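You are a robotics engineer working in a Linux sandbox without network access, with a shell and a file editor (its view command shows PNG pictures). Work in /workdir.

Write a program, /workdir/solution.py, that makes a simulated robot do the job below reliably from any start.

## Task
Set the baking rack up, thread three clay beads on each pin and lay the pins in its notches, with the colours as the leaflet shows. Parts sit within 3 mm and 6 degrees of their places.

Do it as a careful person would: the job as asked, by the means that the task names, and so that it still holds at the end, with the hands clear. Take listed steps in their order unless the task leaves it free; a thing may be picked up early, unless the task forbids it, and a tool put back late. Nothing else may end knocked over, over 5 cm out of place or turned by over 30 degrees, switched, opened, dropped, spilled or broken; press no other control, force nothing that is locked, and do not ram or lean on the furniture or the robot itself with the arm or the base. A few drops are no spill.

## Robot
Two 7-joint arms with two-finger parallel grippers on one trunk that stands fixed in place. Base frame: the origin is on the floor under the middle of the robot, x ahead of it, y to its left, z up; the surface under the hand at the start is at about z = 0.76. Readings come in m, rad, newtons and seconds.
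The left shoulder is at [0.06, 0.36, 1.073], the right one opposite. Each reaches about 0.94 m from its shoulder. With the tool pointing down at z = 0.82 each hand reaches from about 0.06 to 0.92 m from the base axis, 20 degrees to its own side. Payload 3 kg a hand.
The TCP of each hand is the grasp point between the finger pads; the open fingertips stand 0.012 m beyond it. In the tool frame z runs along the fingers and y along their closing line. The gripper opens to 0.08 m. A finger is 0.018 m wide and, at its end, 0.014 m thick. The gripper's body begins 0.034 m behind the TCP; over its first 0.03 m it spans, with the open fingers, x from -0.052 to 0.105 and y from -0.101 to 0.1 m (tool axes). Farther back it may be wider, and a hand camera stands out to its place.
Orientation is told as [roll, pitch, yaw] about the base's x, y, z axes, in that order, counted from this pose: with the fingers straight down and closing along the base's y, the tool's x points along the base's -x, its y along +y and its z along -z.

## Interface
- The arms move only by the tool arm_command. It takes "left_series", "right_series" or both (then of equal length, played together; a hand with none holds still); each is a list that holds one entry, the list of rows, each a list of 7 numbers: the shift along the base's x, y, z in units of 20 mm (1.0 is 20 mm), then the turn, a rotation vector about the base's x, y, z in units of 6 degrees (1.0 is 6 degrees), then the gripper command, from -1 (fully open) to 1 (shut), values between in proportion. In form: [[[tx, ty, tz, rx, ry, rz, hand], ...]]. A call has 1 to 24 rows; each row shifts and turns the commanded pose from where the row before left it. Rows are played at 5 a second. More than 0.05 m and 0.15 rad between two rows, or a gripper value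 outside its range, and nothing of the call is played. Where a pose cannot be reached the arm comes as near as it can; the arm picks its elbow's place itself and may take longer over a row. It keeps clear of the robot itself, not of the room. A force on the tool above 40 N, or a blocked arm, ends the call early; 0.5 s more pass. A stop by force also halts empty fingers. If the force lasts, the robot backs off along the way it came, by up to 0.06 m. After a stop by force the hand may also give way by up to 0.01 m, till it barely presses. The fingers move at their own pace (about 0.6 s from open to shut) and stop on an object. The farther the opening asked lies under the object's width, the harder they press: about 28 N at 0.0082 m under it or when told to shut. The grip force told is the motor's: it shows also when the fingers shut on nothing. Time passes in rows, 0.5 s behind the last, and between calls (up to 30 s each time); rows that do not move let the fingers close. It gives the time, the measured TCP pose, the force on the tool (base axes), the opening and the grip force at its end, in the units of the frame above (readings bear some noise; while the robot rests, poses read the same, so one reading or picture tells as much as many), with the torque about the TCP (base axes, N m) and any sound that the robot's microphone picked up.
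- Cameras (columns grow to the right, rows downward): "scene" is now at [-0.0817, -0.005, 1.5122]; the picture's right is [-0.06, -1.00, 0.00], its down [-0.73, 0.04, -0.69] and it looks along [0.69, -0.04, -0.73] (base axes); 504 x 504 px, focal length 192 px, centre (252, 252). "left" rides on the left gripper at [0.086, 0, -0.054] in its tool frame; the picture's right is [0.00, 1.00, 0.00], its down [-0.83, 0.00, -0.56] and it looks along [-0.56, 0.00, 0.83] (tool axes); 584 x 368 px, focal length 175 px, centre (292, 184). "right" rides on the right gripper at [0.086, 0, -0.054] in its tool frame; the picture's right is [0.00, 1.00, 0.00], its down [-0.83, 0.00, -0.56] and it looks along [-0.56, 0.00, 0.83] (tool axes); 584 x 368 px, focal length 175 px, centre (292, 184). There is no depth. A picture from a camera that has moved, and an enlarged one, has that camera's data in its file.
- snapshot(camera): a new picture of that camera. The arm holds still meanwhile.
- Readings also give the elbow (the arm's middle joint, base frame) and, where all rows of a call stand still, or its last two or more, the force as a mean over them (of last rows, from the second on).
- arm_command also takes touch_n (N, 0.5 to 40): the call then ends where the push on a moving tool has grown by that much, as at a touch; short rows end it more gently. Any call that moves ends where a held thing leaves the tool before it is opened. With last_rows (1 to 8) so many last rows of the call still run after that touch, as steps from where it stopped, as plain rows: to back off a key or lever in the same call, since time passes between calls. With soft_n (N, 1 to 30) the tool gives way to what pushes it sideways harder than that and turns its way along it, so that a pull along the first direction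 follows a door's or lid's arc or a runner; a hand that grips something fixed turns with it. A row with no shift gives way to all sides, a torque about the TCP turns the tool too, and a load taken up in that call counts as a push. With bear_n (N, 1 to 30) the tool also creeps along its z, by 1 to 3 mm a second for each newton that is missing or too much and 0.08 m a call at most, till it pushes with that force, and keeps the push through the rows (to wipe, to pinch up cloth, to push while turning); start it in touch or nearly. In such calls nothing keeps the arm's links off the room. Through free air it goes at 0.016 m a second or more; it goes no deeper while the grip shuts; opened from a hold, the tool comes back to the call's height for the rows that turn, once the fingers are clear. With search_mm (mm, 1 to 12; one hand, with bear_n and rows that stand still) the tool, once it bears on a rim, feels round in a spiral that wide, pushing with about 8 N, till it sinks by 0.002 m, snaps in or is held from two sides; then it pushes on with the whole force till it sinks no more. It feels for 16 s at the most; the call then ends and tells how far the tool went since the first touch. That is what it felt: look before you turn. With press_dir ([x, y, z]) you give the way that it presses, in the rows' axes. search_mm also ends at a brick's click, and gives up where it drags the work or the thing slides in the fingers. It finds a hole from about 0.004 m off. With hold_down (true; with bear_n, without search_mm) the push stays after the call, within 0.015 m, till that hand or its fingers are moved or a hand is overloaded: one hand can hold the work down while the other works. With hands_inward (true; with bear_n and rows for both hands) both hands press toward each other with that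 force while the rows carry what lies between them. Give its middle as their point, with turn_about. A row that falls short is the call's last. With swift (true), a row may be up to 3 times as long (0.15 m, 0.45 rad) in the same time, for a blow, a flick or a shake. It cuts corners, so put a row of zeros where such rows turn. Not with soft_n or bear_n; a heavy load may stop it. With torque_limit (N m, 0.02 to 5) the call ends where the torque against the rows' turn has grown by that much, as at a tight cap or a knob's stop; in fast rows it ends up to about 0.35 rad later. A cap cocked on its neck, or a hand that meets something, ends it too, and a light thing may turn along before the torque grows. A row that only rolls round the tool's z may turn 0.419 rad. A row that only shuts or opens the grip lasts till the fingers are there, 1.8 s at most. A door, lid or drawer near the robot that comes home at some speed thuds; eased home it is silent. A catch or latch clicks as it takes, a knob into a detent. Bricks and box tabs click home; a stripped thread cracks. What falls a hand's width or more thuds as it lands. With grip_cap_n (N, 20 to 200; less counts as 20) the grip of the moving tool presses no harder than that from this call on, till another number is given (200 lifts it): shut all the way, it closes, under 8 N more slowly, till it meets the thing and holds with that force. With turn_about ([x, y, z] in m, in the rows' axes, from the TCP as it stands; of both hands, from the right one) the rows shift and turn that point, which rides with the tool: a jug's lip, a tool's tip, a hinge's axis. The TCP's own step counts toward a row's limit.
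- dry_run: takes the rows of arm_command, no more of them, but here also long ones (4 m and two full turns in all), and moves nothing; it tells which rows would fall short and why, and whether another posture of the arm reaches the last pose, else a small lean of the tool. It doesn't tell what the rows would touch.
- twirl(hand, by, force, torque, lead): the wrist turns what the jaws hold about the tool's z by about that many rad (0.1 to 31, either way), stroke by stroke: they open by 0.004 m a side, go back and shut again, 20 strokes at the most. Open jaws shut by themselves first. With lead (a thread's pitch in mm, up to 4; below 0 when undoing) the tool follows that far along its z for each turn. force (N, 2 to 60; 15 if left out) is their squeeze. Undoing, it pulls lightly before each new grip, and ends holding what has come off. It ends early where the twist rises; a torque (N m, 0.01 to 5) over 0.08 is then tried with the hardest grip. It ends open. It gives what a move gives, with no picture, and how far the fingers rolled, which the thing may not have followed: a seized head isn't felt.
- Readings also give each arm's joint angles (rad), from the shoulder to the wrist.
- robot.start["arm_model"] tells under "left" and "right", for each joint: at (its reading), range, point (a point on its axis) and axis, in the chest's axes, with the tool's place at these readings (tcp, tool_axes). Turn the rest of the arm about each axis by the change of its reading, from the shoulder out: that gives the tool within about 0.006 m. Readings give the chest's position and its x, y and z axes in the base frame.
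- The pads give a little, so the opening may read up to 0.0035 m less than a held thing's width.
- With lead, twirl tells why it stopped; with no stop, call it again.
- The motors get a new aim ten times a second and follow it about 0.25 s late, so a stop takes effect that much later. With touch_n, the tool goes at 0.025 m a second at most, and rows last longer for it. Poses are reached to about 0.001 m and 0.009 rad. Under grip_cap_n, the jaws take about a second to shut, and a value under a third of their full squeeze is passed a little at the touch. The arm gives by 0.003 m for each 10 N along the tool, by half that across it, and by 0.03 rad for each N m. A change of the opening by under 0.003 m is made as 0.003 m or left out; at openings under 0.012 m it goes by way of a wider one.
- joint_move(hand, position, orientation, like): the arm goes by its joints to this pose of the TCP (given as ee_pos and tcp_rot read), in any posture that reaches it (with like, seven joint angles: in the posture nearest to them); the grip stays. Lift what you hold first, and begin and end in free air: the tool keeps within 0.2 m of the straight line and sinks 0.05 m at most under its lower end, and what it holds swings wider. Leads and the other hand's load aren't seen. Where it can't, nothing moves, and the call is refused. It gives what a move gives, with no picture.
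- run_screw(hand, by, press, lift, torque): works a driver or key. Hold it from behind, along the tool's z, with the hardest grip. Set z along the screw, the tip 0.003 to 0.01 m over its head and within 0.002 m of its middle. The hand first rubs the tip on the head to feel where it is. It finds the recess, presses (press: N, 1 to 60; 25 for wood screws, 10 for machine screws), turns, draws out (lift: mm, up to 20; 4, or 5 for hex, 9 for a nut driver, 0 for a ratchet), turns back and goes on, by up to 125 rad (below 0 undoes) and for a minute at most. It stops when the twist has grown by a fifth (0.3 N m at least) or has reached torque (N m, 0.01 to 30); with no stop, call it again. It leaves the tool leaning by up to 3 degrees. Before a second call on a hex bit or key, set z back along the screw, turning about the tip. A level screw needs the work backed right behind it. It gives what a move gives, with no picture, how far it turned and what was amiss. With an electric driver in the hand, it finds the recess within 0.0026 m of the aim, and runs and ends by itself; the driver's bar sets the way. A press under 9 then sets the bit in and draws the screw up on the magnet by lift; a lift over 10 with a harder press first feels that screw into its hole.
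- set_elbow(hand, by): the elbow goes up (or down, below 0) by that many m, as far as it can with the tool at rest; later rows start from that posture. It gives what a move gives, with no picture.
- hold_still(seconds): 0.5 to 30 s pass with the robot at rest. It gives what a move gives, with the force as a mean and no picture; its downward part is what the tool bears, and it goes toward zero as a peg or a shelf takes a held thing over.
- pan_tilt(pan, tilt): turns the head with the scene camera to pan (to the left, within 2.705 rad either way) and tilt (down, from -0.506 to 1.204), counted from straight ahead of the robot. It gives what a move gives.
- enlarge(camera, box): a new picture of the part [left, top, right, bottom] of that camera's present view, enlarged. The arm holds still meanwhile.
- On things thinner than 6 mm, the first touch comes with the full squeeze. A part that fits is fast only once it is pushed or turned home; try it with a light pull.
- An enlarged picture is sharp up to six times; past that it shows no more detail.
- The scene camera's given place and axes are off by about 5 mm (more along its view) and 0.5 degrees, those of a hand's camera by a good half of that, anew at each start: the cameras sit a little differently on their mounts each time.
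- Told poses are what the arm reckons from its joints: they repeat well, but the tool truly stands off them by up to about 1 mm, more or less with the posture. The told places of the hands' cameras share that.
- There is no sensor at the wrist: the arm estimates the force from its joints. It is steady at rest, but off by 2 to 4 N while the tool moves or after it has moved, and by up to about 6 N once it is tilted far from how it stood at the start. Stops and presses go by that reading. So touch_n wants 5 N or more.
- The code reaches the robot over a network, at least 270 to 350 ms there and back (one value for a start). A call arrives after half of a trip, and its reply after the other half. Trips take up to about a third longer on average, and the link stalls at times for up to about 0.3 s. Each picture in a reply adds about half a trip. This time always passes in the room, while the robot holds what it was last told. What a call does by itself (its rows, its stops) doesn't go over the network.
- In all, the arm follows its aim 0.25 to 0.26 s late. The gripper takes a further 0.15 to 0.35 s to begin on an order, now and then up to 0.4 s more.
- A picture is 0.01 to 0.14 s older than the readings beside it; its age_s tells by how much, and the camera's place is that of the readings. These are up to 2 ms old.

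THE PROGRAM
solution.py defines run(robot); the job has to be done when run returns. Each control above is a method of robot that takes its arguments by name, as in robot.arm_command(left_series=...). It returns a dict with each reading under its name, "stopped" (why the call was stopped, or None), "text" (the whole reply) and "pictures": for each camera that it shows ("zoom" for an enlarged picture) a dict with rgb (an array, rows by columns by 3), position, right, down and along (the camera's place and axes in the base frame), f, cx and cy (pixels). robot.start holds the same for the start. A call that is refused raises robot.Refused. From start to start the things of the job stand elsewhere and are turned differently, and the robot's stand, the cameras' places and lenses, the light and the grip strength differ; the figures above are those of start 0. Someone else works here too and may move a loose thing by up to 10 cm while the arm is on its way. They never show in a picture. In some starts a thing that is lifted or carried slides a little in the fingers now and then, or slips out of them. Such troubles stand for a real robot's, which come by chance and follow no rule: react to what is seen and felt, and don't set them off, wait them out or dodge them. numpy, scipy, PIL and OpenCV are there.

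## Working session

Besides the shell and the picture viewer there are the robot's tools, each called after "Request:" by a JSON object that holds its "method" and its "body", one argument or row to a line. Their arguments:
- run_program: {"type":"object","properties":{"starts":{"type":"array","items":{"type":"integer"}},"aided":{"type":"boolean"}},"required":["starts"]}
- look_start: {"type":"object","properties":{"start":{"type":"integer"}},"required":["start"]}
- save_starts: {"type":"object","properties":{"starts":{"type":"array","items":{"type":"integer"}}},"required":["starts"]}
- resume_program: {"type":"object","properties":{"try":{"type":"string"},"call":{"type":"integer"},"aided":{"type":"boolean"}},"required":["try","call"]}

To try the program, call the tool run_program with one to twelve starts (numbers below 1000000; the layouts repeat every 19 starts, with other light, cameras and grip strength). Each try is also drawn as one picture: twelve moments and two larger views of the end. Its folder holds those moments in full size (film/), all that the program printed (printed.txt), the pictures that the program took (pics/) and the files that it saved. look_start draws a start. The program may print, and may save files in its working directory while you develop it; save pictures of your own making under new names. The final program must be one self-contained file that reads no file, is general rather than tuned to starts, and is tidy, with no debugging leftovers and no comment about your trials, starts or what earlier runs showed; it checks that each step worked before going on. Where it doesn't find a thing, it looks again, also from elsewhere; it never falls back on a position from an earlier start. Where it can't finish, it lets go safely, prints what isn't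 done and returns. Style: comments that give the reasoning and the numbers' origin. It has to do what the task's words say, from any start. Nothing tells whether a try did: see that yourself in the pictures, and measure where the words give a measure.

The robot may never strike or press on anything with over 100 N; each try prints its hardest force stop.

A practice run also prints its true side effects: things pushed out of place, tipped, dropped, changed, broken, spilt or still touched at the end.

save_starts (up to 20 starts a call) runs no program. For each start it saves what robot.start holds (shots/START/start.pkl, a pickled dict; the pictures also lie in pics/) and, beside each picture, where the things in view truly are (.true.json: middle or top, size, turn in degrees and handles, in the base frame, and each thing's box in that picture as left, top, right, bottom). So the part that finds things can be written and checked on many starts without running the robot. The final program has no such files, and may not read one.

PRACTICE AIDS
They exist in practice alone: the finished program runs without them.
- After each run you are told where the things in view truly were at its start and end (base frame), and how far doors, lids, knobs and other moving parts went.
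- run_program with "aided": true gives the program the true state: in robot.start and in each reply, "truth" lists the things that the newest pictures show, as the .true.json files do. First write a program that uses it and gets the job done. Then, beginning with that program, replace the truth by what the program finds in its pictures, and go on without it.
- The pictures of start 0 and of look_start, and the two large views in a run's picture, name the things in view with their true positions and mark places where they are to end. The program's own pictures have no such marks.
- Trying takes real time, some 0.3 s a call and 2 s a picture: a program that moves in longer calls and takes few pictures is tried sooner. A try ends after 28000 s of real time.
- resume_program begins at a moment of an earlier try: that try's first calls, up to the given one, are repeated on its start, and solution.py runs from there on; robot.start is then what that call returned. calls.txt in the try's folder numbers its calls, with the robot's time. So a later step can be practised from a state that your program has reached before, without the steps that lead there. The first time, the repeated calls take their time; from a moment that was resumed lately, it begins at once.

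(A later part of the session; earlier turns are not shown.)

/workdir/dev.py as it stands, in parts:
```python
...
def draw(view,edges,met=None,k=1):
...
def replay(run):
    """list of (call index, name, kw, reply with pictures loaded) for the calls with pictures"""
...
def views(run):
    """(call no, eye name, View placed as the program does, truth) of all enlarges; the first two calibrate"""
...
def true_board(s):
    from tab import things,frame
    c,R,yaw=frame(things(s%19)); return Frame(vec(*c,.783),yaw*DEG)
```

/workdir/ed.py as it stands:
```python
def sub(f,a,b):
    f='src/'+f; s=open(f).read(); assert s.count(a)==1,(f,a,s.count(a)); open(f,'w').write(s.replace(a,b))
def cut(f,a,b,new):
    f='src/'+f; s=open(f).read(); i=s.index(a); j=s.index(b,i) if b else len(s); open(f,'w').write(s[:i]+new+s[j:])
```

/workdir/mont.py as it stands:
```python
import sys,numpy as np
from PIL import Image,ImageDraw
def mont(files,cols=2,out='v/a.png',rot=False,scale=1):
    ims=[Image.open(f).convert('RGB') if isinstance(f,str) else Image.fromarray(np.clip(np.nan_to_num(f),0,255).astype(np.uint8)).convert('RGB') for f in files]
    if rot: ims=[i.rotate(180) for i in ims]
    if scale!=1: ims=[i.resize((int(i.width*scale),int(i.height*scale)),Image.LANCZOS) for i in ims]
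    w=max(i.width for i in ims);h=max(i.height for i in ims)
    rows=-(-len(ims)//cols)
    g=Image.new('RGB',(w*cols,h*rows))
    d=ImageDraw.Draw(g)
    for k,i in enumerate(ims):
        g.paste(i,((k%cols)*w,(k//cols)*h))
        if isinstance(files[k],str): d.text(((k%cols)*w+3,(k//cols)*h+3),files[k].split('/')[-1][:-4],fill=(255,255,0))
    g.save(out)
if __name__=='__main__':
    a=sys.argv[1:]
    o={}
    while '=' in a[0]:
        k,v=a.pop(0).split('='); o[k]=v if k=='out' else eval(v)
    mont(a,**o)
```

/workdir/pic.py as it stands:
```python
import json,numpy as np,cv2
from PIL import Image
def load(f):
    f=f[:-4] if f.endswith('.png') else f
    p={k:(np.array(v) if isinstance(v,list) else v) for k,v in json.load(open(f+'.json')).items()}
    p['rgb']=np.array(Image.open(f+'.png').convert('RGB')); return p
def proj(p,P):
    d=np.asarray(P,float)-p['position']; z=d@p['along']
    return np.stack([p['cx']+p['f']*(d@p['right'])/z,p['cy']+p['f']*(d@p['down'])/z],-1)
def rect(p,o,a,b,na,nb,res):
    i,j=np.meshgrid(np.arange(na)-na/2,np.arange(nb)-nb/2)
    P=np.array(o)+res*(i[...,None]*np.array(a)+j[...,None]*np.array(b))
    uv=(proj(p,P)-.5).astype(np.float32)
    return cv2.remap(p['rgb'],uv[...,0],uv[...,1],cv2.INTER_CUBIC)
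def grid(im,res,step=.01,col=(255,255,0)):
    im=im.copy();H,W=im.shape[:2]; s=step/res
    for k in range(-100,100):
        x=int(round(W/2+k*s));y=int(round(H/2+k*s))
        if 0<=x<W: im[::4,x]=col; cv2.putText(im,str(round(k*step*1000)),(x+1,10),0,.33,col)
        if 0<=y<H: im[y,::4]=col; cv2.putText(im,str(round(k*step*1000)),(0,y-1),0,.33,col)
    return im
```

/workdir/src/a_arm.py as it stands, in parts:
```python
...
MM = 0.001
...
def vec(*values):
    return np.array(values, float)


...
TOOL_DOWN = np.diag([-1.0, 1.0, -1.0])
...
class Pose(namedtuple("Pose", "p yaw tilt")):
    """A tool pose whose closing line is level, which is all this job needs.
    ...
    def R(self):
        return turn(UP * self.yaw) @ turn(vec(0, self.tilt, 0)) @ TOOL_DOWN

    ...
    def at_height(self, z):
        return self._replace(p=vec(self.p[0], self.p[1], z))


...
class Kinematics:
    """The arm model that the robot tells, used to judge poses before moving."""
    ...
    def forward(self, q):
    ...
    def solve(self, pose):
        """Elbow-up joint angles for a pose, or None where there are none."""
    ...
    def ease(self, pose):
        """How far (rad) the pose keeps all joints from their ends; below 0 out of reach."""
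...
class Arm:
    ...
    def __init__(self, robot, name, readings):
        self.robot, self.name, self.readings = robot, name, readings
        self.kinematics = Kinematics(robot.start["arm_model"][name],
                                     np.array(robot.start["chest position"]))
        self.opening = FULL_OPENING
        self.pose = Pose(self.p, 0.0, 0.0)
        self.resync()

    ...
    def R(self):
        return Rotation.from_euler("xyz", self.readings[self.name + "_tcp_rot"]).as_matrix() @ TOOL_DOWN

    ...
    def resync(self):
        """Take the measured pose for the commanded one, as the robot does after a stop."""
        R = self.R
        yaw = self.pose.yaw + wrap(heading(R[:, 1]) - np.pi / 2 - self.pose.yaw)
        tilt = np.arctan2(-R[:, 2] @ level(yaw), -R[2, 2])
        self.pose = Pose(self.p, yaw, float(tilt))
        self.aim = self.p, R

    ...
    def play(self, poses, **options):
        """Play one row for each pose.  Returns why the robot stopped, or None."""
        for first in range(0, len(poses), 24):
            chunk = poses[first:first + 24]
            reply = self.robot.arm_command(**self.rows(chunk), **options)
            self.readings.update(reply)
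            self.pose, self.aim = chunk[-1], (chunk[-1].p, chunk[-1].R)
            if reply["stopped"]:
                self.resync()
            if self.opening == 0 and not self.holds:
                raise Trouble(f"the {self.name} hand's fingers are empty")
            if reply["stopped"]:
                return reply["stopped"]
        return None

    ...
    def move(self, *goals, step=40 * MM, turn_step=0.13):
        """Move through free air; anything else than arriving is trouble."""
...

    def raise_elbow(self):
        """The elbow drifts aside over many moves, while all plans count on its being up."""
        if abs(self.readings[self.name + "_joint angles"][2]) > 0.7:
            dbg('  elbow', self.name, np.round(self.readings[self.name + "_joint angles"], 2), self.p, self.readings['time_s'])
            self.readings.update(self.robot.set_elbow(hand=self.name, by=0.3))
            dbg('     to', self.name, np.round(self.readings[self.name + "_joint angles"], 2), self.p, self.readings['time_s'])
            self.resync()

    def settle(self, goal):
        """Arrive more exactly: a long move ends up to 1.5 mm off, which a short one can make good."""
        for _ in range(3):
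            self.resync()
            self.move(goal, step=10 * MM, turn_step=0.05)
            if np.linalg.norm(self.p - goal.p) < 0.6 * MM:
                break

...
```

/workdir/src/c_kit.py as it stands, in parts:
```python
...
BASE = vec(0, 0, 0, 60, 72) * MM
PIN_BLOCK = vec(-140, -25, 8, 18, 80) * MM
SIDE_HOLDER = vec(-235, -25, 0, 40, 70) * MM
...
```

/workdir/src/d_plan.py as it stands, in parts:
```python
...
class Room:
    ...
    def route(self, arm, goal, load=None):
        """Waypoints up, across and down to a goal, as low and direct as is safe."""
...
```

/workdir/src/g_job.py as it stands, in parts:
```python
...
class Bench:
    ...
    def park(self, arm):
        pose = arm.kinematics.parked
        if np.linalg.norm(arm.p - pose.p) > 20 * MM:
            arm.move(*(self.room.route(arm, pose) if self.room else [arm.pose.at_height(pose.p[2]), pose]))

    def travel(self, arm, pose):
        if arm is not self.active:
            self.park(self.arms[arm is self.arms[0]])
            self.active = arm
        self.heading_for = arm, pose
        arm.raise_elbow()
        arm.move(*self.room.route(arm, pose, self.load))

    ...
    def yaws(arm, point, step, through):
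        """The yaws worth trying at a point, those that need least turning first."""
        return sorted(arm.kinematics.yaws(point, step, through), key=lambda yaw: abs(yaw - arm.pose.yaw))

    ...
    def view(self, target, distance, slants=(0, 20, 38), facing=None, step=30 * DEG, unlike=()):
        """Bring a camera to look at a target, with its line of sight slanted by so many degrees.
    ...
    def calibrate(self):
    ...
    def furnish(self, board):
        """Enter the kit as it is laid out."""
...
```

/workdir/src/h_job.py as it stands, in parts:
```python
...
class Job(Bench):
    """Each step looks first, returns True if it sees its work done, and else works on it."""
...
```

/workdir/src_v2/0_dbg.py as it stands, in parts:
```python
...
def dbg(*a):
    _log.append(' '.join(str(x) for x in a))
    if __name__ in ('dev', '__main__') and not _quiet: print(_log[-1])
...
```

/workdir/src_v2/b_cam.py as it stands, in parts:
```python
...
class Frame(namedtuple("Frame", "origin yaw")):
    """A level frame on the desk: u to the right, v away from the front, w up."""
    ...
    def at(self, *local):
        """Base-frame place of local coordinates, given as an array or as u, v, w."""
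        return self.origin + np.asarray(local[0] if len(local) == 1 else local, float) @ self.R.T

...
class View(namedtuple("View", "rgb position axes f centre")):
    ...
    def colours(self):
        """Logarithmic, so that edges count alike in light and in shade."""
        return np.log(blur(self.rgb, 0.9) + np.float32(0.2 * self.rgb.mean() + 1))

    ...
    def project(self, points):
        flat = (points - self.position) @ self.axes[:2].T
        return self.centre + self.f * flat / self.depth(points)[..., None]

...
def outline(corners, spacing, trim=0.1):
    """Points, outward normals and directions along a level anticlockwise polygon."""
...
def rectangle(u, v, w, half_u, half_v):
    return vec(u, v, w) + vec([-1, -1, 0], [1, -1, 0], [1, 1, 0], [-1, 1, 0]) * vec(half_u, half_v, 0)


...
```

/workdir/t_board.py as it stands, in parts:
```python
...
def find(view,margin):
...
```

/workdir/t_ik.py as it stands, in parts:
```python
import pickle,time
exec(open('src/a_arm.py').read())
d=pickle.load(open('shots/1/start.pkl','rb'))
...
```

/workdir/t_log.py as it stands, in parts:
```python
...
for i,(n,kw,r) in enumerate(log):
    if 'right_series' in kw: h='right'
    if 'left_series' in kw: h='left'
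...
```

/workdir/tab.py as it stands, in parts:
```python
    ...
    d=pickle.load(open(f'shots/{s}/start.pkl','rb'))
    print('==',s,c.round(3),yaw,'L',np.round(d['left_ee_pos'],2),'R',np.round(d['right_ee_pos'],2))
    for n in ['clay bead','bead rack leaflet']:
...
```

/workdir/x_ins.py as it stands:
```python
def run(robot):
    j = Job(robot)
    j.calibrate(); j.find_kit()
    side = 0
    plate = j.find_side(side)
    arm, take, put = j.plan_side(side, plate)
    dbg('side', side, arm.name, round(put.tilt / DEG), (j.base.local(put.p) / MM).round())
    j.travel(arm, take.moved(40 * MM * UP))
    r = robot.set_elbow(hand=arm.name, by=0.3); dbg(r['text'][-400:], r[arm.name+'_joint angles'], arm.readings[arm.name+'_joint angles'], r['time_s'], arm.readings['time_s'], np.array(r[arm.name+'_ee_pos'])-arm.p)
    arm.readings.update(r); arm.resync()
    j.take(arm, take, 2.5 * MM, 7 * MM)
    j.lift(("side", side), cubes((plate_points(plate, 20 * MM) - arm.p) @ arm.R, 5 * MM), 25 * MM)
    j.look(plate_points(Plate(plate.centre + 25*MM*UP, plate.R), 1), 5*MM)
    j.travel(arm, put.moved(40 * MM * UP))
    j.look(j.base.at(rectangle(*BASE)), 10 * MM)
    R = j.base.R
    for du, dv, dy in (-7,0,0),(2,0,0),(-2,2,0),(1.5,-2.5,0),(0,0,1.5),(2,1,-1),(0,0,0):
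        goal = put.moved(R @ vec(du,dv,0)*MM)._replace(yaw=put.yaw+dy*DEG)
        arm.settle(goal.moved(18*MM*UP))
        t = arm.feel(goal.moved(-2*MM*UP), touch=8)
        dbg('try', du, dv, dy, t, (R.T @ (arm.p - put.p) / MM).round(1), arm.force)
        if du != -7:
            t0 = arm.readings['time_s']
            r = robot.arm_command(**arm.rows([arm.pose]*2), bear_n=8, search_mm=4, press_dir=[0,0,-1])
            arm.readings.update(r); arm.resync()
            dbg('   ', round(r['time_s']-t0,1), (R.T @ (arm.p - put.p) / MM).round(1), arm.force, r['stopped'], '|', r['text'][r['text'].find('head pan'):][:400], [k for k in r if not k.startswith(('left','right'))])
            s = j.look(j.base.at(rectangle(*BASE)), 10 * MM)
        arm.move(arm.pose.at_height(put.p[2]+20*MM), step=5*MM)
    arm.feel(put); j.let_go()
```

```bash
cd /workdir; head -8 runs/021_start2/dbg.txt | cut -c1-150; grep -v -E "bead fit|pin fit|side fit|base fit|  in hand|thread tilt" runs/021_start5/dbg.txt | cut -c1-230 | head -75
```

```text
   board fit [0.41 0.19 1.  ]
   board fit [0.42 0.11 1.  ]
   board fit [0.41 0.18 0.99]
   board fit [0.42 0.08 1.  ]
Traceback (most recent call last):
  File "solution.py", line 1856, in run
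    try: _job(r)
         ~~~~^^^
side 0 left 0 [ 39. -32.  20.]
  base [-0.9  0.9 -0.3] -0.1
  insert rim 10.0 [ 0.4  1.  -0. ] [-0.2 -0.4  1.8]
  base [-1.   0.4  0.4] -0.1
  side 0 at [ 0.7  1.2 -0.5] [-0.1  1.  -0.1]
  base [-1.7  1.3  0.4] -0.0
  side 1 at [-0.1  1.9 -0.3] [ 0.1 -0.1  0.2]
side 1 left 0 [-38.   8.  20.]
  base [-0.7  1.1  0.3] 0.0
  insert rim 9.3 [-0.2  0.7 -0.4] [1.  0.2 1.5]
  base [-0.9  0.7  0.4] -0.0
  side 1 at [ 0.5  0.9 -0.7] [-0.   0.1  0. ]
bead 1 of the far pin left tilt 0 open 0.04
TROUBLE the right hand does not reach its pose 258.5 [ 0.017 -0.136  0.159]
  elbow right [ 0.73  1.    0.8   1.18 -0.7   1.01 -0.02] [0.3227 0.3915 0.9413] 258.5
     to right [ 0.73  1.    0.8   1.18 -0.7   1.01 -0.02] [0.3227 0.3915 0.9412] 259.7
TROUBLE the right hand does not reach its pose 264.1 [-0.001 -0.146  0.121]
  elbow right [ 0.65  1.48  1.45  0.96 -1.36  1.33 -0.33] [0.3123 0.4096 0.9037] 264.1
     to right [ 0.65  1.48  1.45  0.96 -1.36  1.33 -0.33] [0.3123 0.4096 0.9037] 265.5
bead 2 of the far pin left tilt 28 open 0.04
  elbow left [-0.94  0.07  0.8   2.84 -0.33  0.74 -0.09] [0.3136 0.4068 0.8094] 299.1
     to left [-0.94  0.07  0.8   2.84 -0.33  0.74 -0.09] [0.3136 0.4068 0.8094] 300.3
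bead 3 of the far pin left tilt 15 open 0.03
  elbow right [-2.86  1.56  2.36  2.41 -0.92  2.05  1.03] [ 0.1445 -0.6783  1.1521] 376.5
     to right [-2.86  1.56  2.36  2.41 -0.92  2.05  1.03] [ 0.1445 -0.6783  1.1521] 377.7
bead 1 of the middle pin left tilt 35 open 0.03
  elbow left [ 0.4  -0.4  -1.    2.7   0.23  0.57 -1.56] [0.4396 0.5428 0.9589] 425.6
     to left [-0.04 -0.25 -0.52  2.68  0.57  0.65 -1.8 ] [0.4396 0.5426 0.9589] 427.8
bead 2 of the middle pin left tilt 35 open 0.04
  elbow left [ 0.18 -0.01 -0.73  2.36  0.22  1.22 -2.76] [0.4293 0.5406 0.9588] 470.4
     to left [ 0.18 -0.01 -0.73  2.36  0.22  1.22 -2.76] [0.4293 0.5405 0.9588] 472.2
  elbow left [-0.01  0.45 -0.76  2.05  0.67  1.75 -2.93] [0.4358 0.5563 0.9304] 492.5
     to left [-0.09  0.42 -0.67  2.06  0.64  1.73 -2.9 ] [0.4357 0.5563 0.9305] 493.9
  elbow right [-2.86  1.56  2.36  2.41 -0.92  2.06  1.03] [ 0.1449 -0.6764  1.1523] 504.2
     to right [-2.86  1.56  2.36  2.41 -0.92  2.06  1.03] [ 0.1448 -0.6766  1.1522] 505.4
bead 3 of the middle pin left tilt 28 open 0.04
  elbow right [-2.86  1.56  2.36  2.4  -0.92  2.06  1.03] [ 0.1444 -0.679   1.1519] 588.8
     to right [-2.86  1.56  2.36  2.4  -0.92  2.06  1.03] [ 0.1444 -0.679   1.1519] 590.0
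bead 1 of the near pin left tilt 28 open 0.03
bead 2 of the near pin left tilt -15 open 0.04
  elbow left [-1.31 -0.26  0.72  2.63  0.34  0.99 -2.95] [0.3695 0.5503 0.9369] 707.0
     to left [-1.31 -0.26  0.72  2.63  0.34  0.99 -2.95] [0.3695 0.5505 0.9368] 708.2
  elbow right [-2.86  1.54  2.37  2.4  -0.92  2.05  1.02] [ 0.1459 -0.6792  1.1555] 718.4
     to right [-2.86  1.54  2.37  2.4  -0.92  2.05  1.02] [ 0.1458 -0.6792  1.1555] 719.6
TROUBLE the right hand does not reach its pose 731.1 [ 0.273 -0.131  0.163]
  elbow right [-0.14  0.76  1.4   2.12 -1.11  1.14  1.94] [0.3284 0.1359 0.9451] 731.1
     to right [ 0.65  0.21  0.46  2.19 -0.44  0.74  1.55] [0.3281 0.1356 0.9452] 733.5
bead 3 of the near pin left tilt 28 open 0.03
TROUBLE the right hand does not reach its pose 744.0 [ 0.222 -0.167  0.128]
bead 3 of the near pin left tilt 28 open 0.03
  elbow left [-0.96 -1.04  1.78  2.61  1.08  1.37 -0.73] [0.3006 0.1878 0.81  ] 779.0
     to left [-1.51 -0.24  2.18  2.7   0.34  0.83 -0.19] [0.3008 0.1883 0.81  ] 781.2
  elbow left [-2.73  0.65  1.97  2.7  -0.18  0.92 -1.79] [0.37   0.5392 0.9579] 790.6
     to left [-2.82  0.55  2.08  2.71 -0.04  0.91 -1.9 ] [0.3701 0.539  0.9579] 792.5
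  elbow left [-2.47  0.58  1.85  2.52 -0.32  1.24 -2.37] [0.3634 0.5416 0.959 ] 795.4
     to left [-2.76  0.3   2.14  2.53 -0.04  1.19 -2.62] [0.3634 0.5411 0.9589] 800.2
  elbow left [-2.49  0.36  2.13  2.64 -0.83  1.15 -0.54] [0.372  0.5468 0.9357] 813.5
     to left [-2.61  0.3   2.25  2.65 -0.78  1.11 -0.58] [0.3721 0.5468 0.9355] 814.8
  elbow left [-2.67  1.09  1.78  2.7  -0.7   1.02 -1.25] [0.3591 0.5658 0.9617] 817.8
     to left [-2.86  0.67  2.    2.74 -0.18  0.83 -1.64] [0.3595 0.5654 0.9617] 820.2
  base [-1.3  0.3  0.4] 0.0
  elbow left [-2.18 -0.09  2.27  2.49 -0.26  0.8  -0.75] [0.4919 0.3539 0.895 ] 823.1
     to left [-2.18 -0.09  2.27  2.49 -0.26  0.8  -0.76] [0.4923 0.3545 0.8951] 824.9
  elbow left [-2.22  0.31  1.72  2.45  0.24  0.75 -1.72] [0.5018 0.5414 0.9686] 827.8
     to left [-2.27  0.23  1.77  2.45  0.35  0.77 -1.8 ] [0.5015 0.5413 0.9686] 829.7
pin 0 left -46
  elbow left [-1.82  0.36  1.35  2.22  0.01  1.14 -2.26] [0.4954 0.5406 0.9686] 832.8
     to left [-1.55  0.18  1.06  2.22  0.22  1.16 -2.42] [0.4957 0.5403 0.9685] 835.0
  elbow left [-1.46  0.53  0.93  2.04  0.15  1.35 -2.38] [0.4993 0.5498 0.9301] 848.4
     to left [-1.22  0.42  0.66  2.03  0.29  1.38 -2.5 ] [0.4998 0.5494 0.9303] 849.9
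```

```bash
cd /workdir; grep -v -E "bead fit|pin fit|side fit|base fit|  in hand|thread tilt|elbow|     to " runs/021_start5/dbg.txt | cut -c1-230 | sed -n '/^pin 0/,$p' | head -50; cat > t2.py <<'E'
import sys,pickle,numpy as np
run,name,a,b=sys.argv[1],sys.argv[2],float(sys.argv[3]),float(sys.argv[4])
log=pickle.load(open(run+'/log.pkl','rb')); last=None
for i,(n,kw,r) in enumerate(log):
    if 'time_s' in r and a<r['time_s']<b:
        k=[(t['centre'],t['tilt']) for t in r.get('truth',[]) if name in t['name']]
        print(i,r['time_s'],n[:7],k if k!=last else '', (r.get('stopped') or '')[:60]); last=k
E
cp t2.py t_truth.py
```

```text
pin 0 left -46
  base [-1.6  1.3  0.9] 0.1
   skewer fit [9.6 4.8 2.9 7.3 4.6 3.4 3.2 3.6 4.2 4.5 1.6 2.4] [ 1.6 -0.6  0.6 15.3 41.   0.   0.  -0.1  0.1] [1.  1.  1.  0.9 1.  1.  0.6 0.8 1.  0.4 1. ]
  pin in hand [-1.5  0.6 -0.7]
  lay touched False False [-0.1 -0.2 -0.1] [ 0.3 -3.1  0.5]
  base [-0.9  1.2  0.1] -0.0
   skewer fit [9.6 9.6 4.3 8.3 3.5 3.8 7.8 8.1 8.2] [-0.4  0.8  1.1  3.5 -0.6  0.7 -0.2  0.   0.3] [1.  1.  1.  1.  1.  1.  0.7 0.7 0.9 0.6 0.8]
  laid 0 [-0.4 -0.8 -1.1] [-0.2  0. ] [-1.9 -2.7 -3.4]
  slide 0 2.5 left [1.2 0.9 0.2]
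  slid False [ 1.9  0.4 -0.2] [-0.8  0.   0.9]
  base [-0.9  1.3  0.1] -0.0
   skewer fit [9.7 9.4 4.4 7.9 3.5 3.9 2.9 7.9 8. ] [-0.1  0.6  1.   2.9  1.8  1.7 -0.1  0.2  0.4] [1.  1.  1.  1.  1.  1.  0.5 0.8 0.9 1.  0.5]
  laid 0 [-0.1 -0.6 -1. ] [-0.2 -0.1] [-0.5 -1.2 -2. ]
  base [-1.9  1.1  0.2] 0.1
pin 1 left -46
  base [-1.6  1.1  0.7] 0.1
   skewer fit [9.  4.5 3.2 5.7 4.2 3.7 3.2 3.7 3.2 4.9 2.5 2.1] [ 0.6 -0.4  0.8 11.3 42.5  0.1 -0.1  0.   0.1] [1.  0.6 0.9 0.8 0.8 1.  0.5 0.7 1.  0.6 1. ]
  pin in hand [-1.   0.5  0.1]
  lay touched False False [-0.7 -0.2  0.7] [ 1.2 -2.3 -0.7]
  base [-1.4  1.4  0. ] -0.0
   skewer fit [8.8 8.6 4.4 7.6 3.4 4.  7.2 7.1 7.3] [-0.5  1.   1.   6.5  2.8  0.5  0.  -0.1  0.2] [1.  0.5 0.9 0.9 1.  1.  0.5 0.8 0.9 0.9 0.5]
  laid 1 [-0.5 -1.  -1. ] [-0.4 -0.2] [-1.9 -3.  -3.7]
  slide 0 2.7 left [1.5 0.4 0.5]
  slid False [ 3.  -0.3 -0.1] [1.2 1.1 1.8]
  base [-1.   1.3  0.2] -0.0
   skewer fit [9.1 9.1 8.8 7.8 3.1 3.7 3.  7.1 7. ] [-0.1  0.5  0.8  2.8  5.4 -0.5 -0.2  0.2 -0.1] [1.  0.5 1.  1.  1.  0.9 0.6 0.8 0.8 0.9 0.6]
  laid 1 [-0.1 -0.5 -0.8] [-0.2 -0.3] [ 0.7  0.1 -1.2]
  base [-2.1  1.1  0.3] 0.0
pin 2 left -36
  base [22.9  1.4  1. ] -0.0
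   skewer fit [9.2 4.1 2.8 5.5 4.3 4.  3.4 3.2 3.8 2.8 3.4 2.1] [ 1.  -0.3  1.4  6.  49.8 -0.   0.  -0.1  0.1] [0.9 0.8 0.9 0.9 0.9 0.9 0.8 0.7 1.  0.5 1. ]
  pin in hand [-1.7  0.3 -0.1]
TROUBLE the near pin does not go into its notches 1043.6 [ 0.082 -0.039  0.043]
  base [-1.2  1.4  0.8] 0.0
   skewer fit [1.7 1.4 1.4 1.4 1.3 1.4 1.4 1.4 1.6] [ 0.7  1.4 -0.1 -3.3 -3.7 -1.1  0.1 -0.3 -0. ] [0.2 0.  0.  0.2 0.2 0.2 0.2 0.2 0.  0.  0.4]
  base [-1.1  0.6  0.2] -0.0
   skewer fit [0.6 0.8 0.4 0.8 0.6 0.7 0.9 0.8 1. ] [-1.3 -0.5  0.1  1.7  2.1 -1.1 -0.2 -0.  -0. ] [0.2 0.  0.  0.1 0.  0.  0.1 0.2 0.  0.1 0.2]
  base [-0.9  0.8  0.7] 0.0
TROUBLE the near pin is not to be seen in the block 1099.0 [-0.131 -0.09   0.186]
  base [-1.3  1.1 -0.1] 0.1
   skewer fit [1.5 1.4 1.5 1.5 1.8 1.5 1.9 1.8 1.3] [-0.3  1.  -0.5  2.3  0.8  0.2 -0.  -0.1  0.1] [0.3 0.  0.  0.4 0.2 0.2 0.1 0.3 0.  0.  0.2]
  base [-1.1  0.9  0.4] 0.0
   skewer fit [0.9 0.5 0.6 1.1 1.1 1.3 0.9 0.7 0.8] [ 2.1 -0.4 -0.   0.1 -1.9  0.2 -0.   0.   0.1] [0.  0.  0.3 0.  0.  0.1 0.1 0.  0.  0.  0.8]
  base [-0.8  1.5  0.1] -0.3
TROUBLE the near pin is not to be seen in the block 1179.8 [-0.132 -0.094  0.186]
  base [-1.2  1.  -0.1] 0.1
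   skewer fit [1.6 1.6 1.4 1.2 1.4 1.4 1.5 1.5 1.2] [-0.4  1.3  0.1  3.4  2.  -0.4  0.1 -0.  -0.2] [0.  0.  0.  0.3 0.2 0.1 0.1 0.2 0.  0.  0.5]
  base [-0.9  0.7  0.3] -0.0
   skewer fit [0.7 0.7 0.7 0.8 0.9 1.  0.7 0.9 0.6] [ 2.   0.1  0.  11.2 -2.   0.  -0.  -0.   0.1] [0.  0.  0.2 0.  0.  0.1 0.2 0.  0.  0.  0.5]
  base [-0.7  1.3 -0. ] -0.3
```

```bash
cd /workdir; cat > t1.py <<'E'
from dev import *
import dev
S=views('runs/021_start2'); B=true_board(2); s=S[2]; v=s.view
w=v.colours@np.float32([1,0,-1])
ims=[draw(v,[v.project(B.at(outline(rectangle(*b),6*MM)[0])) for b in (PIN_BLOCK,SIDE_HOLDER)]),np.dstack([w*200+100]*3)]
S=views('runs/021_start5'); L=replay('runs/021_start5')
T={i:r['time_s'] for i,n,kw,r in L}
k=max(k for k,s in enumerate(S) if T[s.i]<1043)
B=true_board(5)
ims+=[draw(S[k].view,[S[k].view.project(B.at(outline(rectangle(*BASE),6*MM)[0]))]),S[k+7].file]
print(S[k].i)
mont(ims,2)
E
python3 t1.py; python3 t_truth.py runs/021_start5 pin 1030 1068 | cut -c1-200
```

```text
454
451 1032.7 arm_com [([0.42, 0.394, 0.901], 46), ([0.46, 0.41, 0.809], 90), ([0.5, 0.409, 0.809], 90)] 
452 1034.0 arm_com  
453 1037.7 arm_com [([0.42, 0.409, 0.839], 90), ([0.46, 0.41, 0.809], 90), ([0.5, 0.409, 0.809], 90)] 
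455 1041.1 arm_com [([0.42, 0.382, 0.834], 88), ([0.46, 0.41, 0.809], 90), ([0.5, 0.409, 0.809], 90)] 
456 1043.6 arm_com [([0.42, 0.382, 0.825], 89), ([0.46, 0.41, 0.809], 90), ([0.5, 0.409, 0.809], 90)] stopped in row 8 (left hand): the force on the tool changed 
457 1045.7 set_elb [([0.42, 0.382, 0.824], 89), ([0.46, 0.41, 0.809], 90), ([0.5, 0.409, 0.809], 90)] 
458 1050.6 arm_com [([0.372, 0.55, 0.86], 2), ([0.46, 0.41, 0.809], 90), ([0.5, 0.409, 0.809], 90)] 
459 1052.7 arm_com [([0.372, 0.55, 0.853], 2), ([0.46, 0.41, 0.809], 90), ([0.5, 0.409, 0.809], 90)] stopped in row 6 (left hand): the force on the tool changed 
460 1054.0 arm_com [([0.367, 0.55, 0.853], 6), ([0.46, 0.41, 0.809], 90), ([0.5, 0.409, 0.809], 90)] 
461 1055.6 arm_com [([0.302, 0.517, 0.783], 101), ([0.46, 0.41, 0.809], 90), ([0.5, 0.409, 0.809], 90)] 
462 1057.9 set_elb  
463 1060.9 arm_com  
465 1063.8 set_elb  
```

View /workdir/v/a.png

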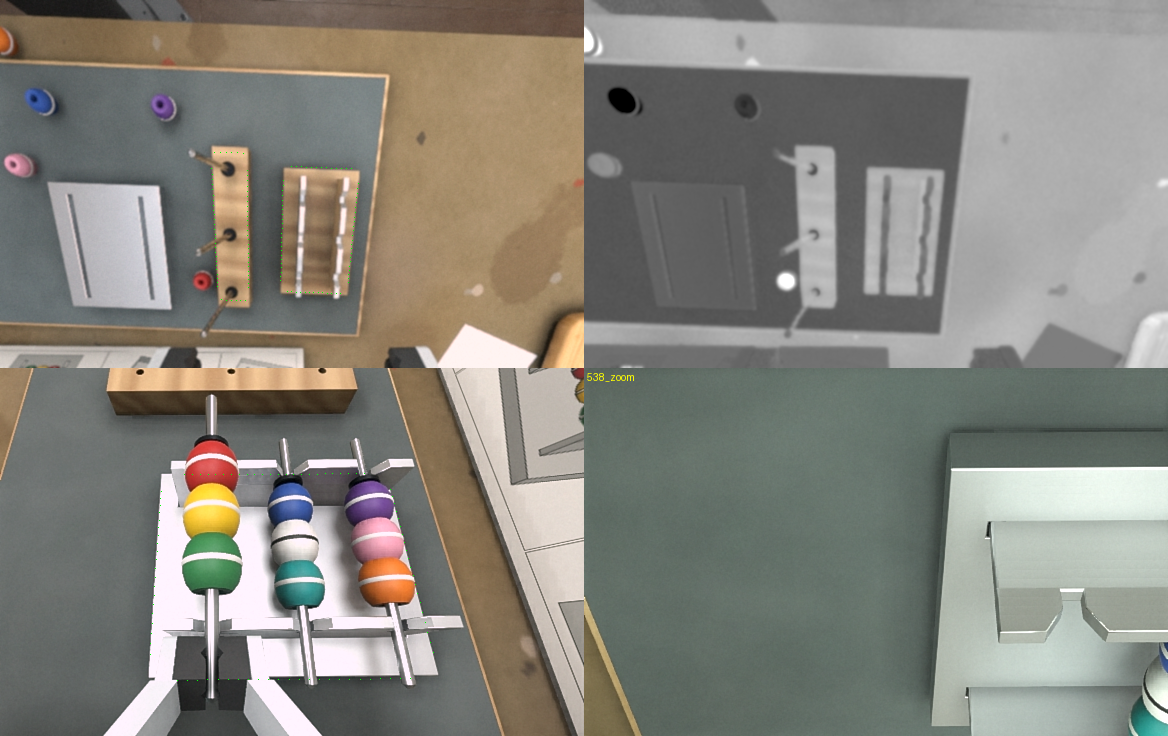

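```bash
cd /workdir; cat > t1.py <<'E'
from dev import *
import dev
log=pickle.load(open('runs/021_start5/log.pkl','rb'))
st=log[0][2]
K={h:Kinematics(st['arm_model'][h],np.array(st['chest position'])) for h in ('left','right')}
print(K['left'].low,K['left'].high)
for i,(n,kw,r) in enumerate(log):
    if n=='arm_command' and any(abs(r['time_s']-t)<0.1 for t in (258.5,264.1,731.1,744.0)):
      for j in (i-1,i):
        n,kw,r=log[j]; h='right'
        rows=np.array(kw['right_series'][0]); 
        prev=[x for x in log[:j] if 'right_ee_pos' in x[2]][-1][2]
        q=np.array(r[h+'_joint angles']); P=K[h].forward(q)[2]
        print(j,r['time_s'],len(rows),'from',prev['right_ee_pos'],'d',(rows[:,:3].sum(0)*.02).round(3),'at',r['right_ee_pos'],r['right_tcp_rot'],q,'elbow',P[3].round(2),'wrist',P[5].round(2),r['text'][r['text'].find('head pan')+28:][:200])
E
python3 t1.py
```

```text
[-2.86234 -1.72788 -2.86234  0.10472 -2.86234 -0.57596 -3.64774] [2.86234 1.72788 2.86234 3.03687 2.86234 3.12414 2.07694]
105 256.8 18 from [0.4887, -0.1449, 0.9965] d [-0.175  0.565 -0.109] at [0.3224, 0.3915, 0.9409] [-0.002, -0.211, 1.532] [ 0.733  1.004  0.801  1.178 -0.696  1.016 -0.019] elbow [ 0.24 -0.12  1.19] wrist [0.32 0.26 1.12] 1]
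106 258.5 4 from [0.3224, 0.3915, 0.9409] d [0. 0. 0.] at [0.3227, 0.3915, 0.9413] [-0.002, -0.213, 1.532] [ 0.733  1.002  0.801  1.18  -0.695  1.014 -0.019] elbow [ 0.24 -0.12  1.19] wrist [0.32 0.26 1.12] 1]
108 262.5 8 from [0.3227, 0.3915, 0.9412] d [-0.014  0.025 -0.054] at [0.3129, 0.409, 0.9036] [0.004, -0.209, 1.93] [ 0.649  1.477  1.454  0.965 -1.356  1.332 -0.335] elbow [ 0.26 -0.1   1.09] wrist [0.33 0.28 1.09] 1]
109 264.1 4 from [0.3129, 0.409, 0.9036] d [0. 0. 0.] at [0.3123, 0.4096, 0.9037] [0.002, -0.209, 1.929] [ 0.653  1.477  1.452  0.962 -1.356  1.332 -0.333] elbow [ 0.26 -0.1   1.09] wrist [0.33 0.28 1.09] 1]
304 729.4 19 from [0.5437, -0.3653, 1.0165] d [-0.238  0.555 -0.129] at [0.3282, 0.136, 0.945] [-0.003, -0.211, -0.115] [-0.14   0.761  1.396  2.117 -1.108  1.141  1.937] elbow [ 0.3  -0.31  1.29] wrist [0.31 0.06 1.15] 1]
305 731.1 4 from [0.3282, 0.136, 0.945] d [0. 0. 0.] at [0.3284, 0.1359, 0.9451] [-0.002, -0.211, -0.115] [-0.141  0.763  1.396  2.117 -1.108  1.141  1.937] elbow [ 0.3  -0.31  1.29] wrist [0.31 0.06 1.15] 1]
310 742.3 16 from [0.3053, 0.196, 0.9063] d [-0.413 -0.281  0.133] at [0.2917, 0.1868, 0.9098] [0.026, -0.182, 0.592] [ 0.592  0.361  0.585  2.157 -0.513  0.565  0.955] elbow [ 0.18 -0.22  1.34] wrist [0.26 0.07 1.1 ] 1]
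311 744.0 4 from [0.2917, 0.1868, 0.9098] d [0. 0. 0.] at [0.2917, 0.1872, 0.91] [0.026, -0.183, 0.593] [ 0.593  0.361  0.585  2.157 -0.513  0.565  0.956] elbow [ 0.18 -0.22  1.34] wrist [0.26 0.07 1.1 ] 1]
```

```bash
cd /workdir; cat > t1.py <<'E'
from dev import *
log=pickle.load(open('runs/021_start5/log.pkl','rb'))
for j in range(306,316):
        n,kw,r=log[j]; h='right'
        if n!='arm_command': print(j,n); continue
        rows=np.array(list(kw.values())[0][0])
        print(j,list(kw),r['time_s'],len(rows),'d',(rows[:,:3].sum(0)*.02).round(3),'at',r['right_ee_pos'],r['right_tcp_rot'],r['right_joint angles'],r['left_ee_pos'],r['left_elbow'],r['text'][r['text'].find('head pan')+28:][:200])
        if j==309: print((rows[:,:6]*[20,20,20,6,6,6]).round()[::3])
E
python3 t1.py; grep -n -E "^ *(30[6-9]|31[0-2])\b" runs/021_start5/calls.txt | cut -c1-250
```

```text
306 set_elbow
307 ['right_series'] 735.9 8 d [-0.024  0.06  -0.058] at [0.3048, 0.1965, 0.8872] [0.002, -0.211, 0.531] [0.667, 0.435, 0.503, 2.1, -0.625, 0.562, 1.098] [0.1463, 0.6794, 1.154] [0.2349, 0.2121, 1.306] 1]
308 enlarge
309 ['right_series'] 741.1 24 d [ 0.254 -0.594  0.133] at [0.3053, 0.196, 0.9063] [0.002, -0.211, 0.531] [0.646, 0.394, 0.529, 2.103, -0.581, 0.59, 1.063] [0.1463, 0.6794, 1.154] [0.2349, 0.2121, 1.306] 1]
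[[  0.   0.  25.   0.   0.   0.]
 [ 15. -35.   5.   0.   0.  -4.]
 [ 15. -35.   5.  -0.   0.  -4.]
 [ 15. -35.   5.  -0.   0.  -4.]
 [ 15. -35.   5.  -0.   0.  -4.]
 [ 15. -35.   5.   0.  -0.  -4.]
 [ 15. -35.   5.  -0.  -0.  -4.]
 [  0.   0.   0.   1.   2.   6.]]
310 ['right_series'] 742.3 16 d [-0.413 -0.281  0.133] at [0.2917, 0.1868, 0.9098] [0.026, -0.182, 0.592] [0.592, 0.361, 0.585, 2.157, -0.513, 0.565, 0.955] [0.1463, 0.6792, 1.1541] [0.2349, 0.2121, 1.306] 1]
311 ['right_series'] 744.0 4 d [0. 0. 0.] at [0.2917, 0.1872, 0.91] [0.026, -0.183, 0.593] [0.593, 0.361, 0.585, 2.157, -0.513, 0.565, 0.956] [0.1463, 0.6793, 1.154] [0.2349, 0.2121, 1.306] 1]
312 ['right_series'] 746.4 7 d [ 0.01  0.01 -0.02] at [0.3016, 0.197, 0.89] [0.022, -0.206, 1.046] [0.494, 0.459, 0.653, 2.135, -0.569, 0.485, 0.506] [0.1463, 0.6794, 1.154] [0.2349, 0.2121, 1.306] 1]
313 enlarge
314 ['right_series'] 756.1 24 d [ 0.162 -0.659  0.162] at [0.4628, -0.4612, 1.0514] [0.026, -0.004, -0.365] [-0.447, -0.389, 0.183, 2.525, 0.113, 0.997, 0.026] [0.1466, 0.6793, 1.1541] [0.2349, 0.2121, 1.306] 1]
315 ['right_series'] 759.4 12 d [-0.318 -0.217  0.101] at [0.1446, -0.6778, 1.1519] [0.023, 0.0, -1.311] [-1.002, -0.764, -0.248, 2.527, -0.152, 1.365, 0.159] [0.1464, 0.6794, 1.154] [0.2349, 0.2121, 1.306] 1]
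306:306 733.5 s set_elbow
307:307 735.9 s arm_command
308:308 736.3 s enlarge
309:309 741.1 s arm_command
310:310 742.3 s arm_command
311:311 744.0 s arm_command
312:312 746.4 s arm_command
```

```bash
cd /workdir; cat > x_jm.py <<'E'

def run(robot):
    j = Job(robot); j.calibrate(); j.furnish(Frame(vec(.46,.41,.783),-np.pi/2))
    L,Rr=j.arms
    def q(a): return np.round(a.readings[a.name+'_joint angles'],2), np.round(a.readings[a.name+'_elbow'],2)
    def reset(a):
        pose=a.kinematics.parked; t=a.readings['time_s']; before=q(a)
        try: r=robot.joint_move(hand=a.name, position=pose.p.tolist(), orientation=Rotation.from_matrix(pose.R@TOOL_DOWN).as_euler('xyz').tolist(), like=a.kinematics.solve(pose).tolist())
        except robot.Refused as e: dbg('refused',e); return
        a.readings.update(r); a.pose=pose; a.resync()
        dbg('reset',a.name,before,q(a),a.kinematics.solve(pose).round(2),round(r['time_s']-t,1),a.p,r['stopped'])
    def dry(a,poses):
        r=robot.dry_run(**a.rows(poses)); dbg('dry',[k for k in r],r['text'][:500],'|',r.get('stopped'))
    for a in L,Rr: j.park(a); reset(a)
    for p in Pose(vec(.3137,.42,.888),1.53,-.21),Pose(vec(.3,.196,.887),.53,-.21),Pose(vec(.5,.2,.95),0,0):
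        w=j.room.route(Rr,p); dry(Rr,w); j.travel(Rr,p); dbg(q(Rr),Rr.p)
    dry(Rr,[Pose(vec(.5,.3,1.),0,0),Pose(vec(.12,.36,1.1),0,0)])
    dry(Rr,[Pose(vec(1.2,.3,1.),0,0)])
    dry(Rr,[Pose(vec(.5,0,1.),2.5,0),Pose(vec(.5,0,1.),5,0)])
    j.park(Rr); reset(Rr)
    rng=np.random.default_rng(0)
    for n in range(3):
        for k in range(8):
            p=vec(rng.uniform(.3,.5),rng.uniform(.15,.6),.96); y=rng.choice(L.kinematics.yaws(p,.5)); pose=Pose(p,y,rng.uniform(-.5,.5))
            if L.kinematics.ease(pose)>.15:
                try: L.move(*j.room.route(L,pose))
                except Trouble as t: dbg(t)
                dbg('   ',q(L),L.kinematics.solve(pose).round(2))
        if n==1:
            L.move(L.pose.at_height(1.1)._replace(tilt=0))
        else:
            j.park(L)
        reset(L)
E
python3 - <<'E'
from ed import *
sub('g_job.py','''        arm.raise_elbow()
''','')
cut('a_arm.py','    def raise_elbow','    def settle','')
E
./mk.sh x_jm.py
```

```text
(no output)
```

Request:
{"method": "run_program", "body": {
  "starts": [5],
  "aided": true
}}

```text
start 5: the program ran to its end; ended at 30 s after 11 calls; force stops 0; side effects: none; picture: runs/022_start5/film.png
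truly, at the start (base frame, m): notched rack side middle [0.435, 0.665, 0.797], turned -90.0 degrees; notched rack side middle [0.435, 0.625, 0.797], turned -90.0 degrees; bead pin middle [0.37, 0.55, 0.835], turned -90.0 degrees; clay bead middle [0.494, 0.177, 0.779], turned -9.0 degrees; clay bead middle [0.315, 0.407, 0.779], turned 110.0 degrees; clay bead middle [0.461, 0.593, 0.779], turned -153.0 degrees; bead pin middle [0.435, 0.55, 0.835], turned -90.0 degrees; clay bead middle [0.275, 0.074, 0.77], turned 76.0 degrees; clay bead middle [0.612, 0.16, 0.77], turned 151.0 degrees; clay bead middle [0.354, 0.224, 0.779], turned 23.0 degrees; bead pin middle [0.5, 0.55, 0.835], turned -90.0 degrees; clay bead middle [0.284, 0.449, 0.779], turned 171.0 degrees; clay bead middle [0.503, 0.118, 0.779], turned -32.0 degrees; clay bead middle [0.297, 0.189, 0.779], turned -101.0 degrees; baking rack base middle [0.46, 0.41, 0.776], turned -90.0 degrees; bead board middle [0.42, 0.41, 0.775], turned -90.0 degrees
truly, at the end (base frame, m): notched rack side middle [0.435, 0.665, 0.797], turned -90.0 degrees; notched rack side middle [0.435, 0.625, 0.797], turned -90.0 degrees; bead pin middle [0.37, 0.55, 0.835], turned -90.0 degrees; clay bead middle [0.494, 0.177, 0.779], turned -9.0 degrees; clay bead middle [0.315, 0.407, 0.779], turned 110.0 degrees; clay bead middle [0.461, 0.593, 0.779], turned -153.0 degrees; bead pin middle [0.435, 0.55, 0.835], turned -90.0 degrees; clay bead middle [0.275, 0.074, 0.77], turned 76.0 degrees; clay bead middle [0.612, 0.16, 0.77], turned 151.0 degrees; clay bead middle [0.354, 0.224, 0.779], turned 23.0 degrees; bead pin middle [0.5, 0.55, 0.835], turned -90.0 degrees; clay bead middle [0.284, 0.449, 0.779], turned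 171.0 degrees; clay bead middle [0.503, 0.118, 0.779], turned -32.0 degrees; clay bead middle [0.297, 0.189, 0.779], turned -101.0 degrees; bead board middle [0.42, 0.41, 0.775], turned -90.0 degrees; baking rack base middle [0.46, 0.41, 0.776], turned -90.0 degrees
n.py", line 1141, in travel
    arm.move(*self.room.route(arm, pose, self.load))
    ~~~~~~~~^^^^^^^^^^^^^^^^^^^^^^^^^^^^^^^^^^^^^^^^
  File "solution.py", line 241, in move
    raise Trouble(f"the {self.name} hand does not reach its pose")
<run_path>.Trouble: the right hand does not reach its pose
```

```bash
cd /workdir; sed 's/array//g' runs/022_start5/dbg.txt | cut -c1-700
```

```text
reset left (([-0.73, -0.82, -0.44,  2.51, -0.32,  1.41,  0.32]), ([-0.1 ,  0.27,  1.34])) (([-1.28, -0.74, -0.03,  2.53, -0.02,  1.35,  0.02]), ([0.01, 0.22, 1.36])) [-1.31 -0.74 -0.    2.53 -0.    1.35 -0.  ] 1.9 [0.1453 0.679  1.1527] None
reset right (([-0.42, -0.97, -0.63,  2.49, -0.51,  1.52,  0.52]), ([-0.16, -0.31,  1.31])) (([-1.27, -0.74, -0.03,  2.52, -0.02,  1.35,  0.02]), ([ 0.01, -0.22,  1.36])) [-1.31 -0.74 -0.    2.52  0.    1.35 -0.  ] 2.5 [ 0.146  -0.6787  1.1526] None
dry ['stopped', 'text', 'right hand would fall short', 'truth', 'pictures'] right hand would fall short: row 4, 5 (row 4: the arm would meet the other arm; short by 0.037 m and 0.052 rad; no clear posture reaches the last pose from here; it does with the tool turned by [0.262, -0.017, 0.0] rad about the base axes) | None
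Traceback (most recent call last):
  File "solution.py", line 1880, in run
    try: _job(r)
         ~~~~^^^
  File "solution.py", line 1844, in run
    w=j.room.route(Rr,p); dry(Rr,w); j.travel(Rr,p); dbg(q(Rr),Rr.p)
                                     ~~~~~~~~^^^^^^
  File "solution.py", line 1141, in travel
    arm.move(*self.room.route(arm, pose, self.load))
    ~~~~~~~~^^^^^^^^^^^^^^^^^^^^^^^^^^^^^^^^^^^^^^^^
  File "solution.py", line 241, in move
    raise Trouble(f"the {self.name} hand does not reach its pose")
<run_path>.Trouble: the right hand does not reach its pose
```

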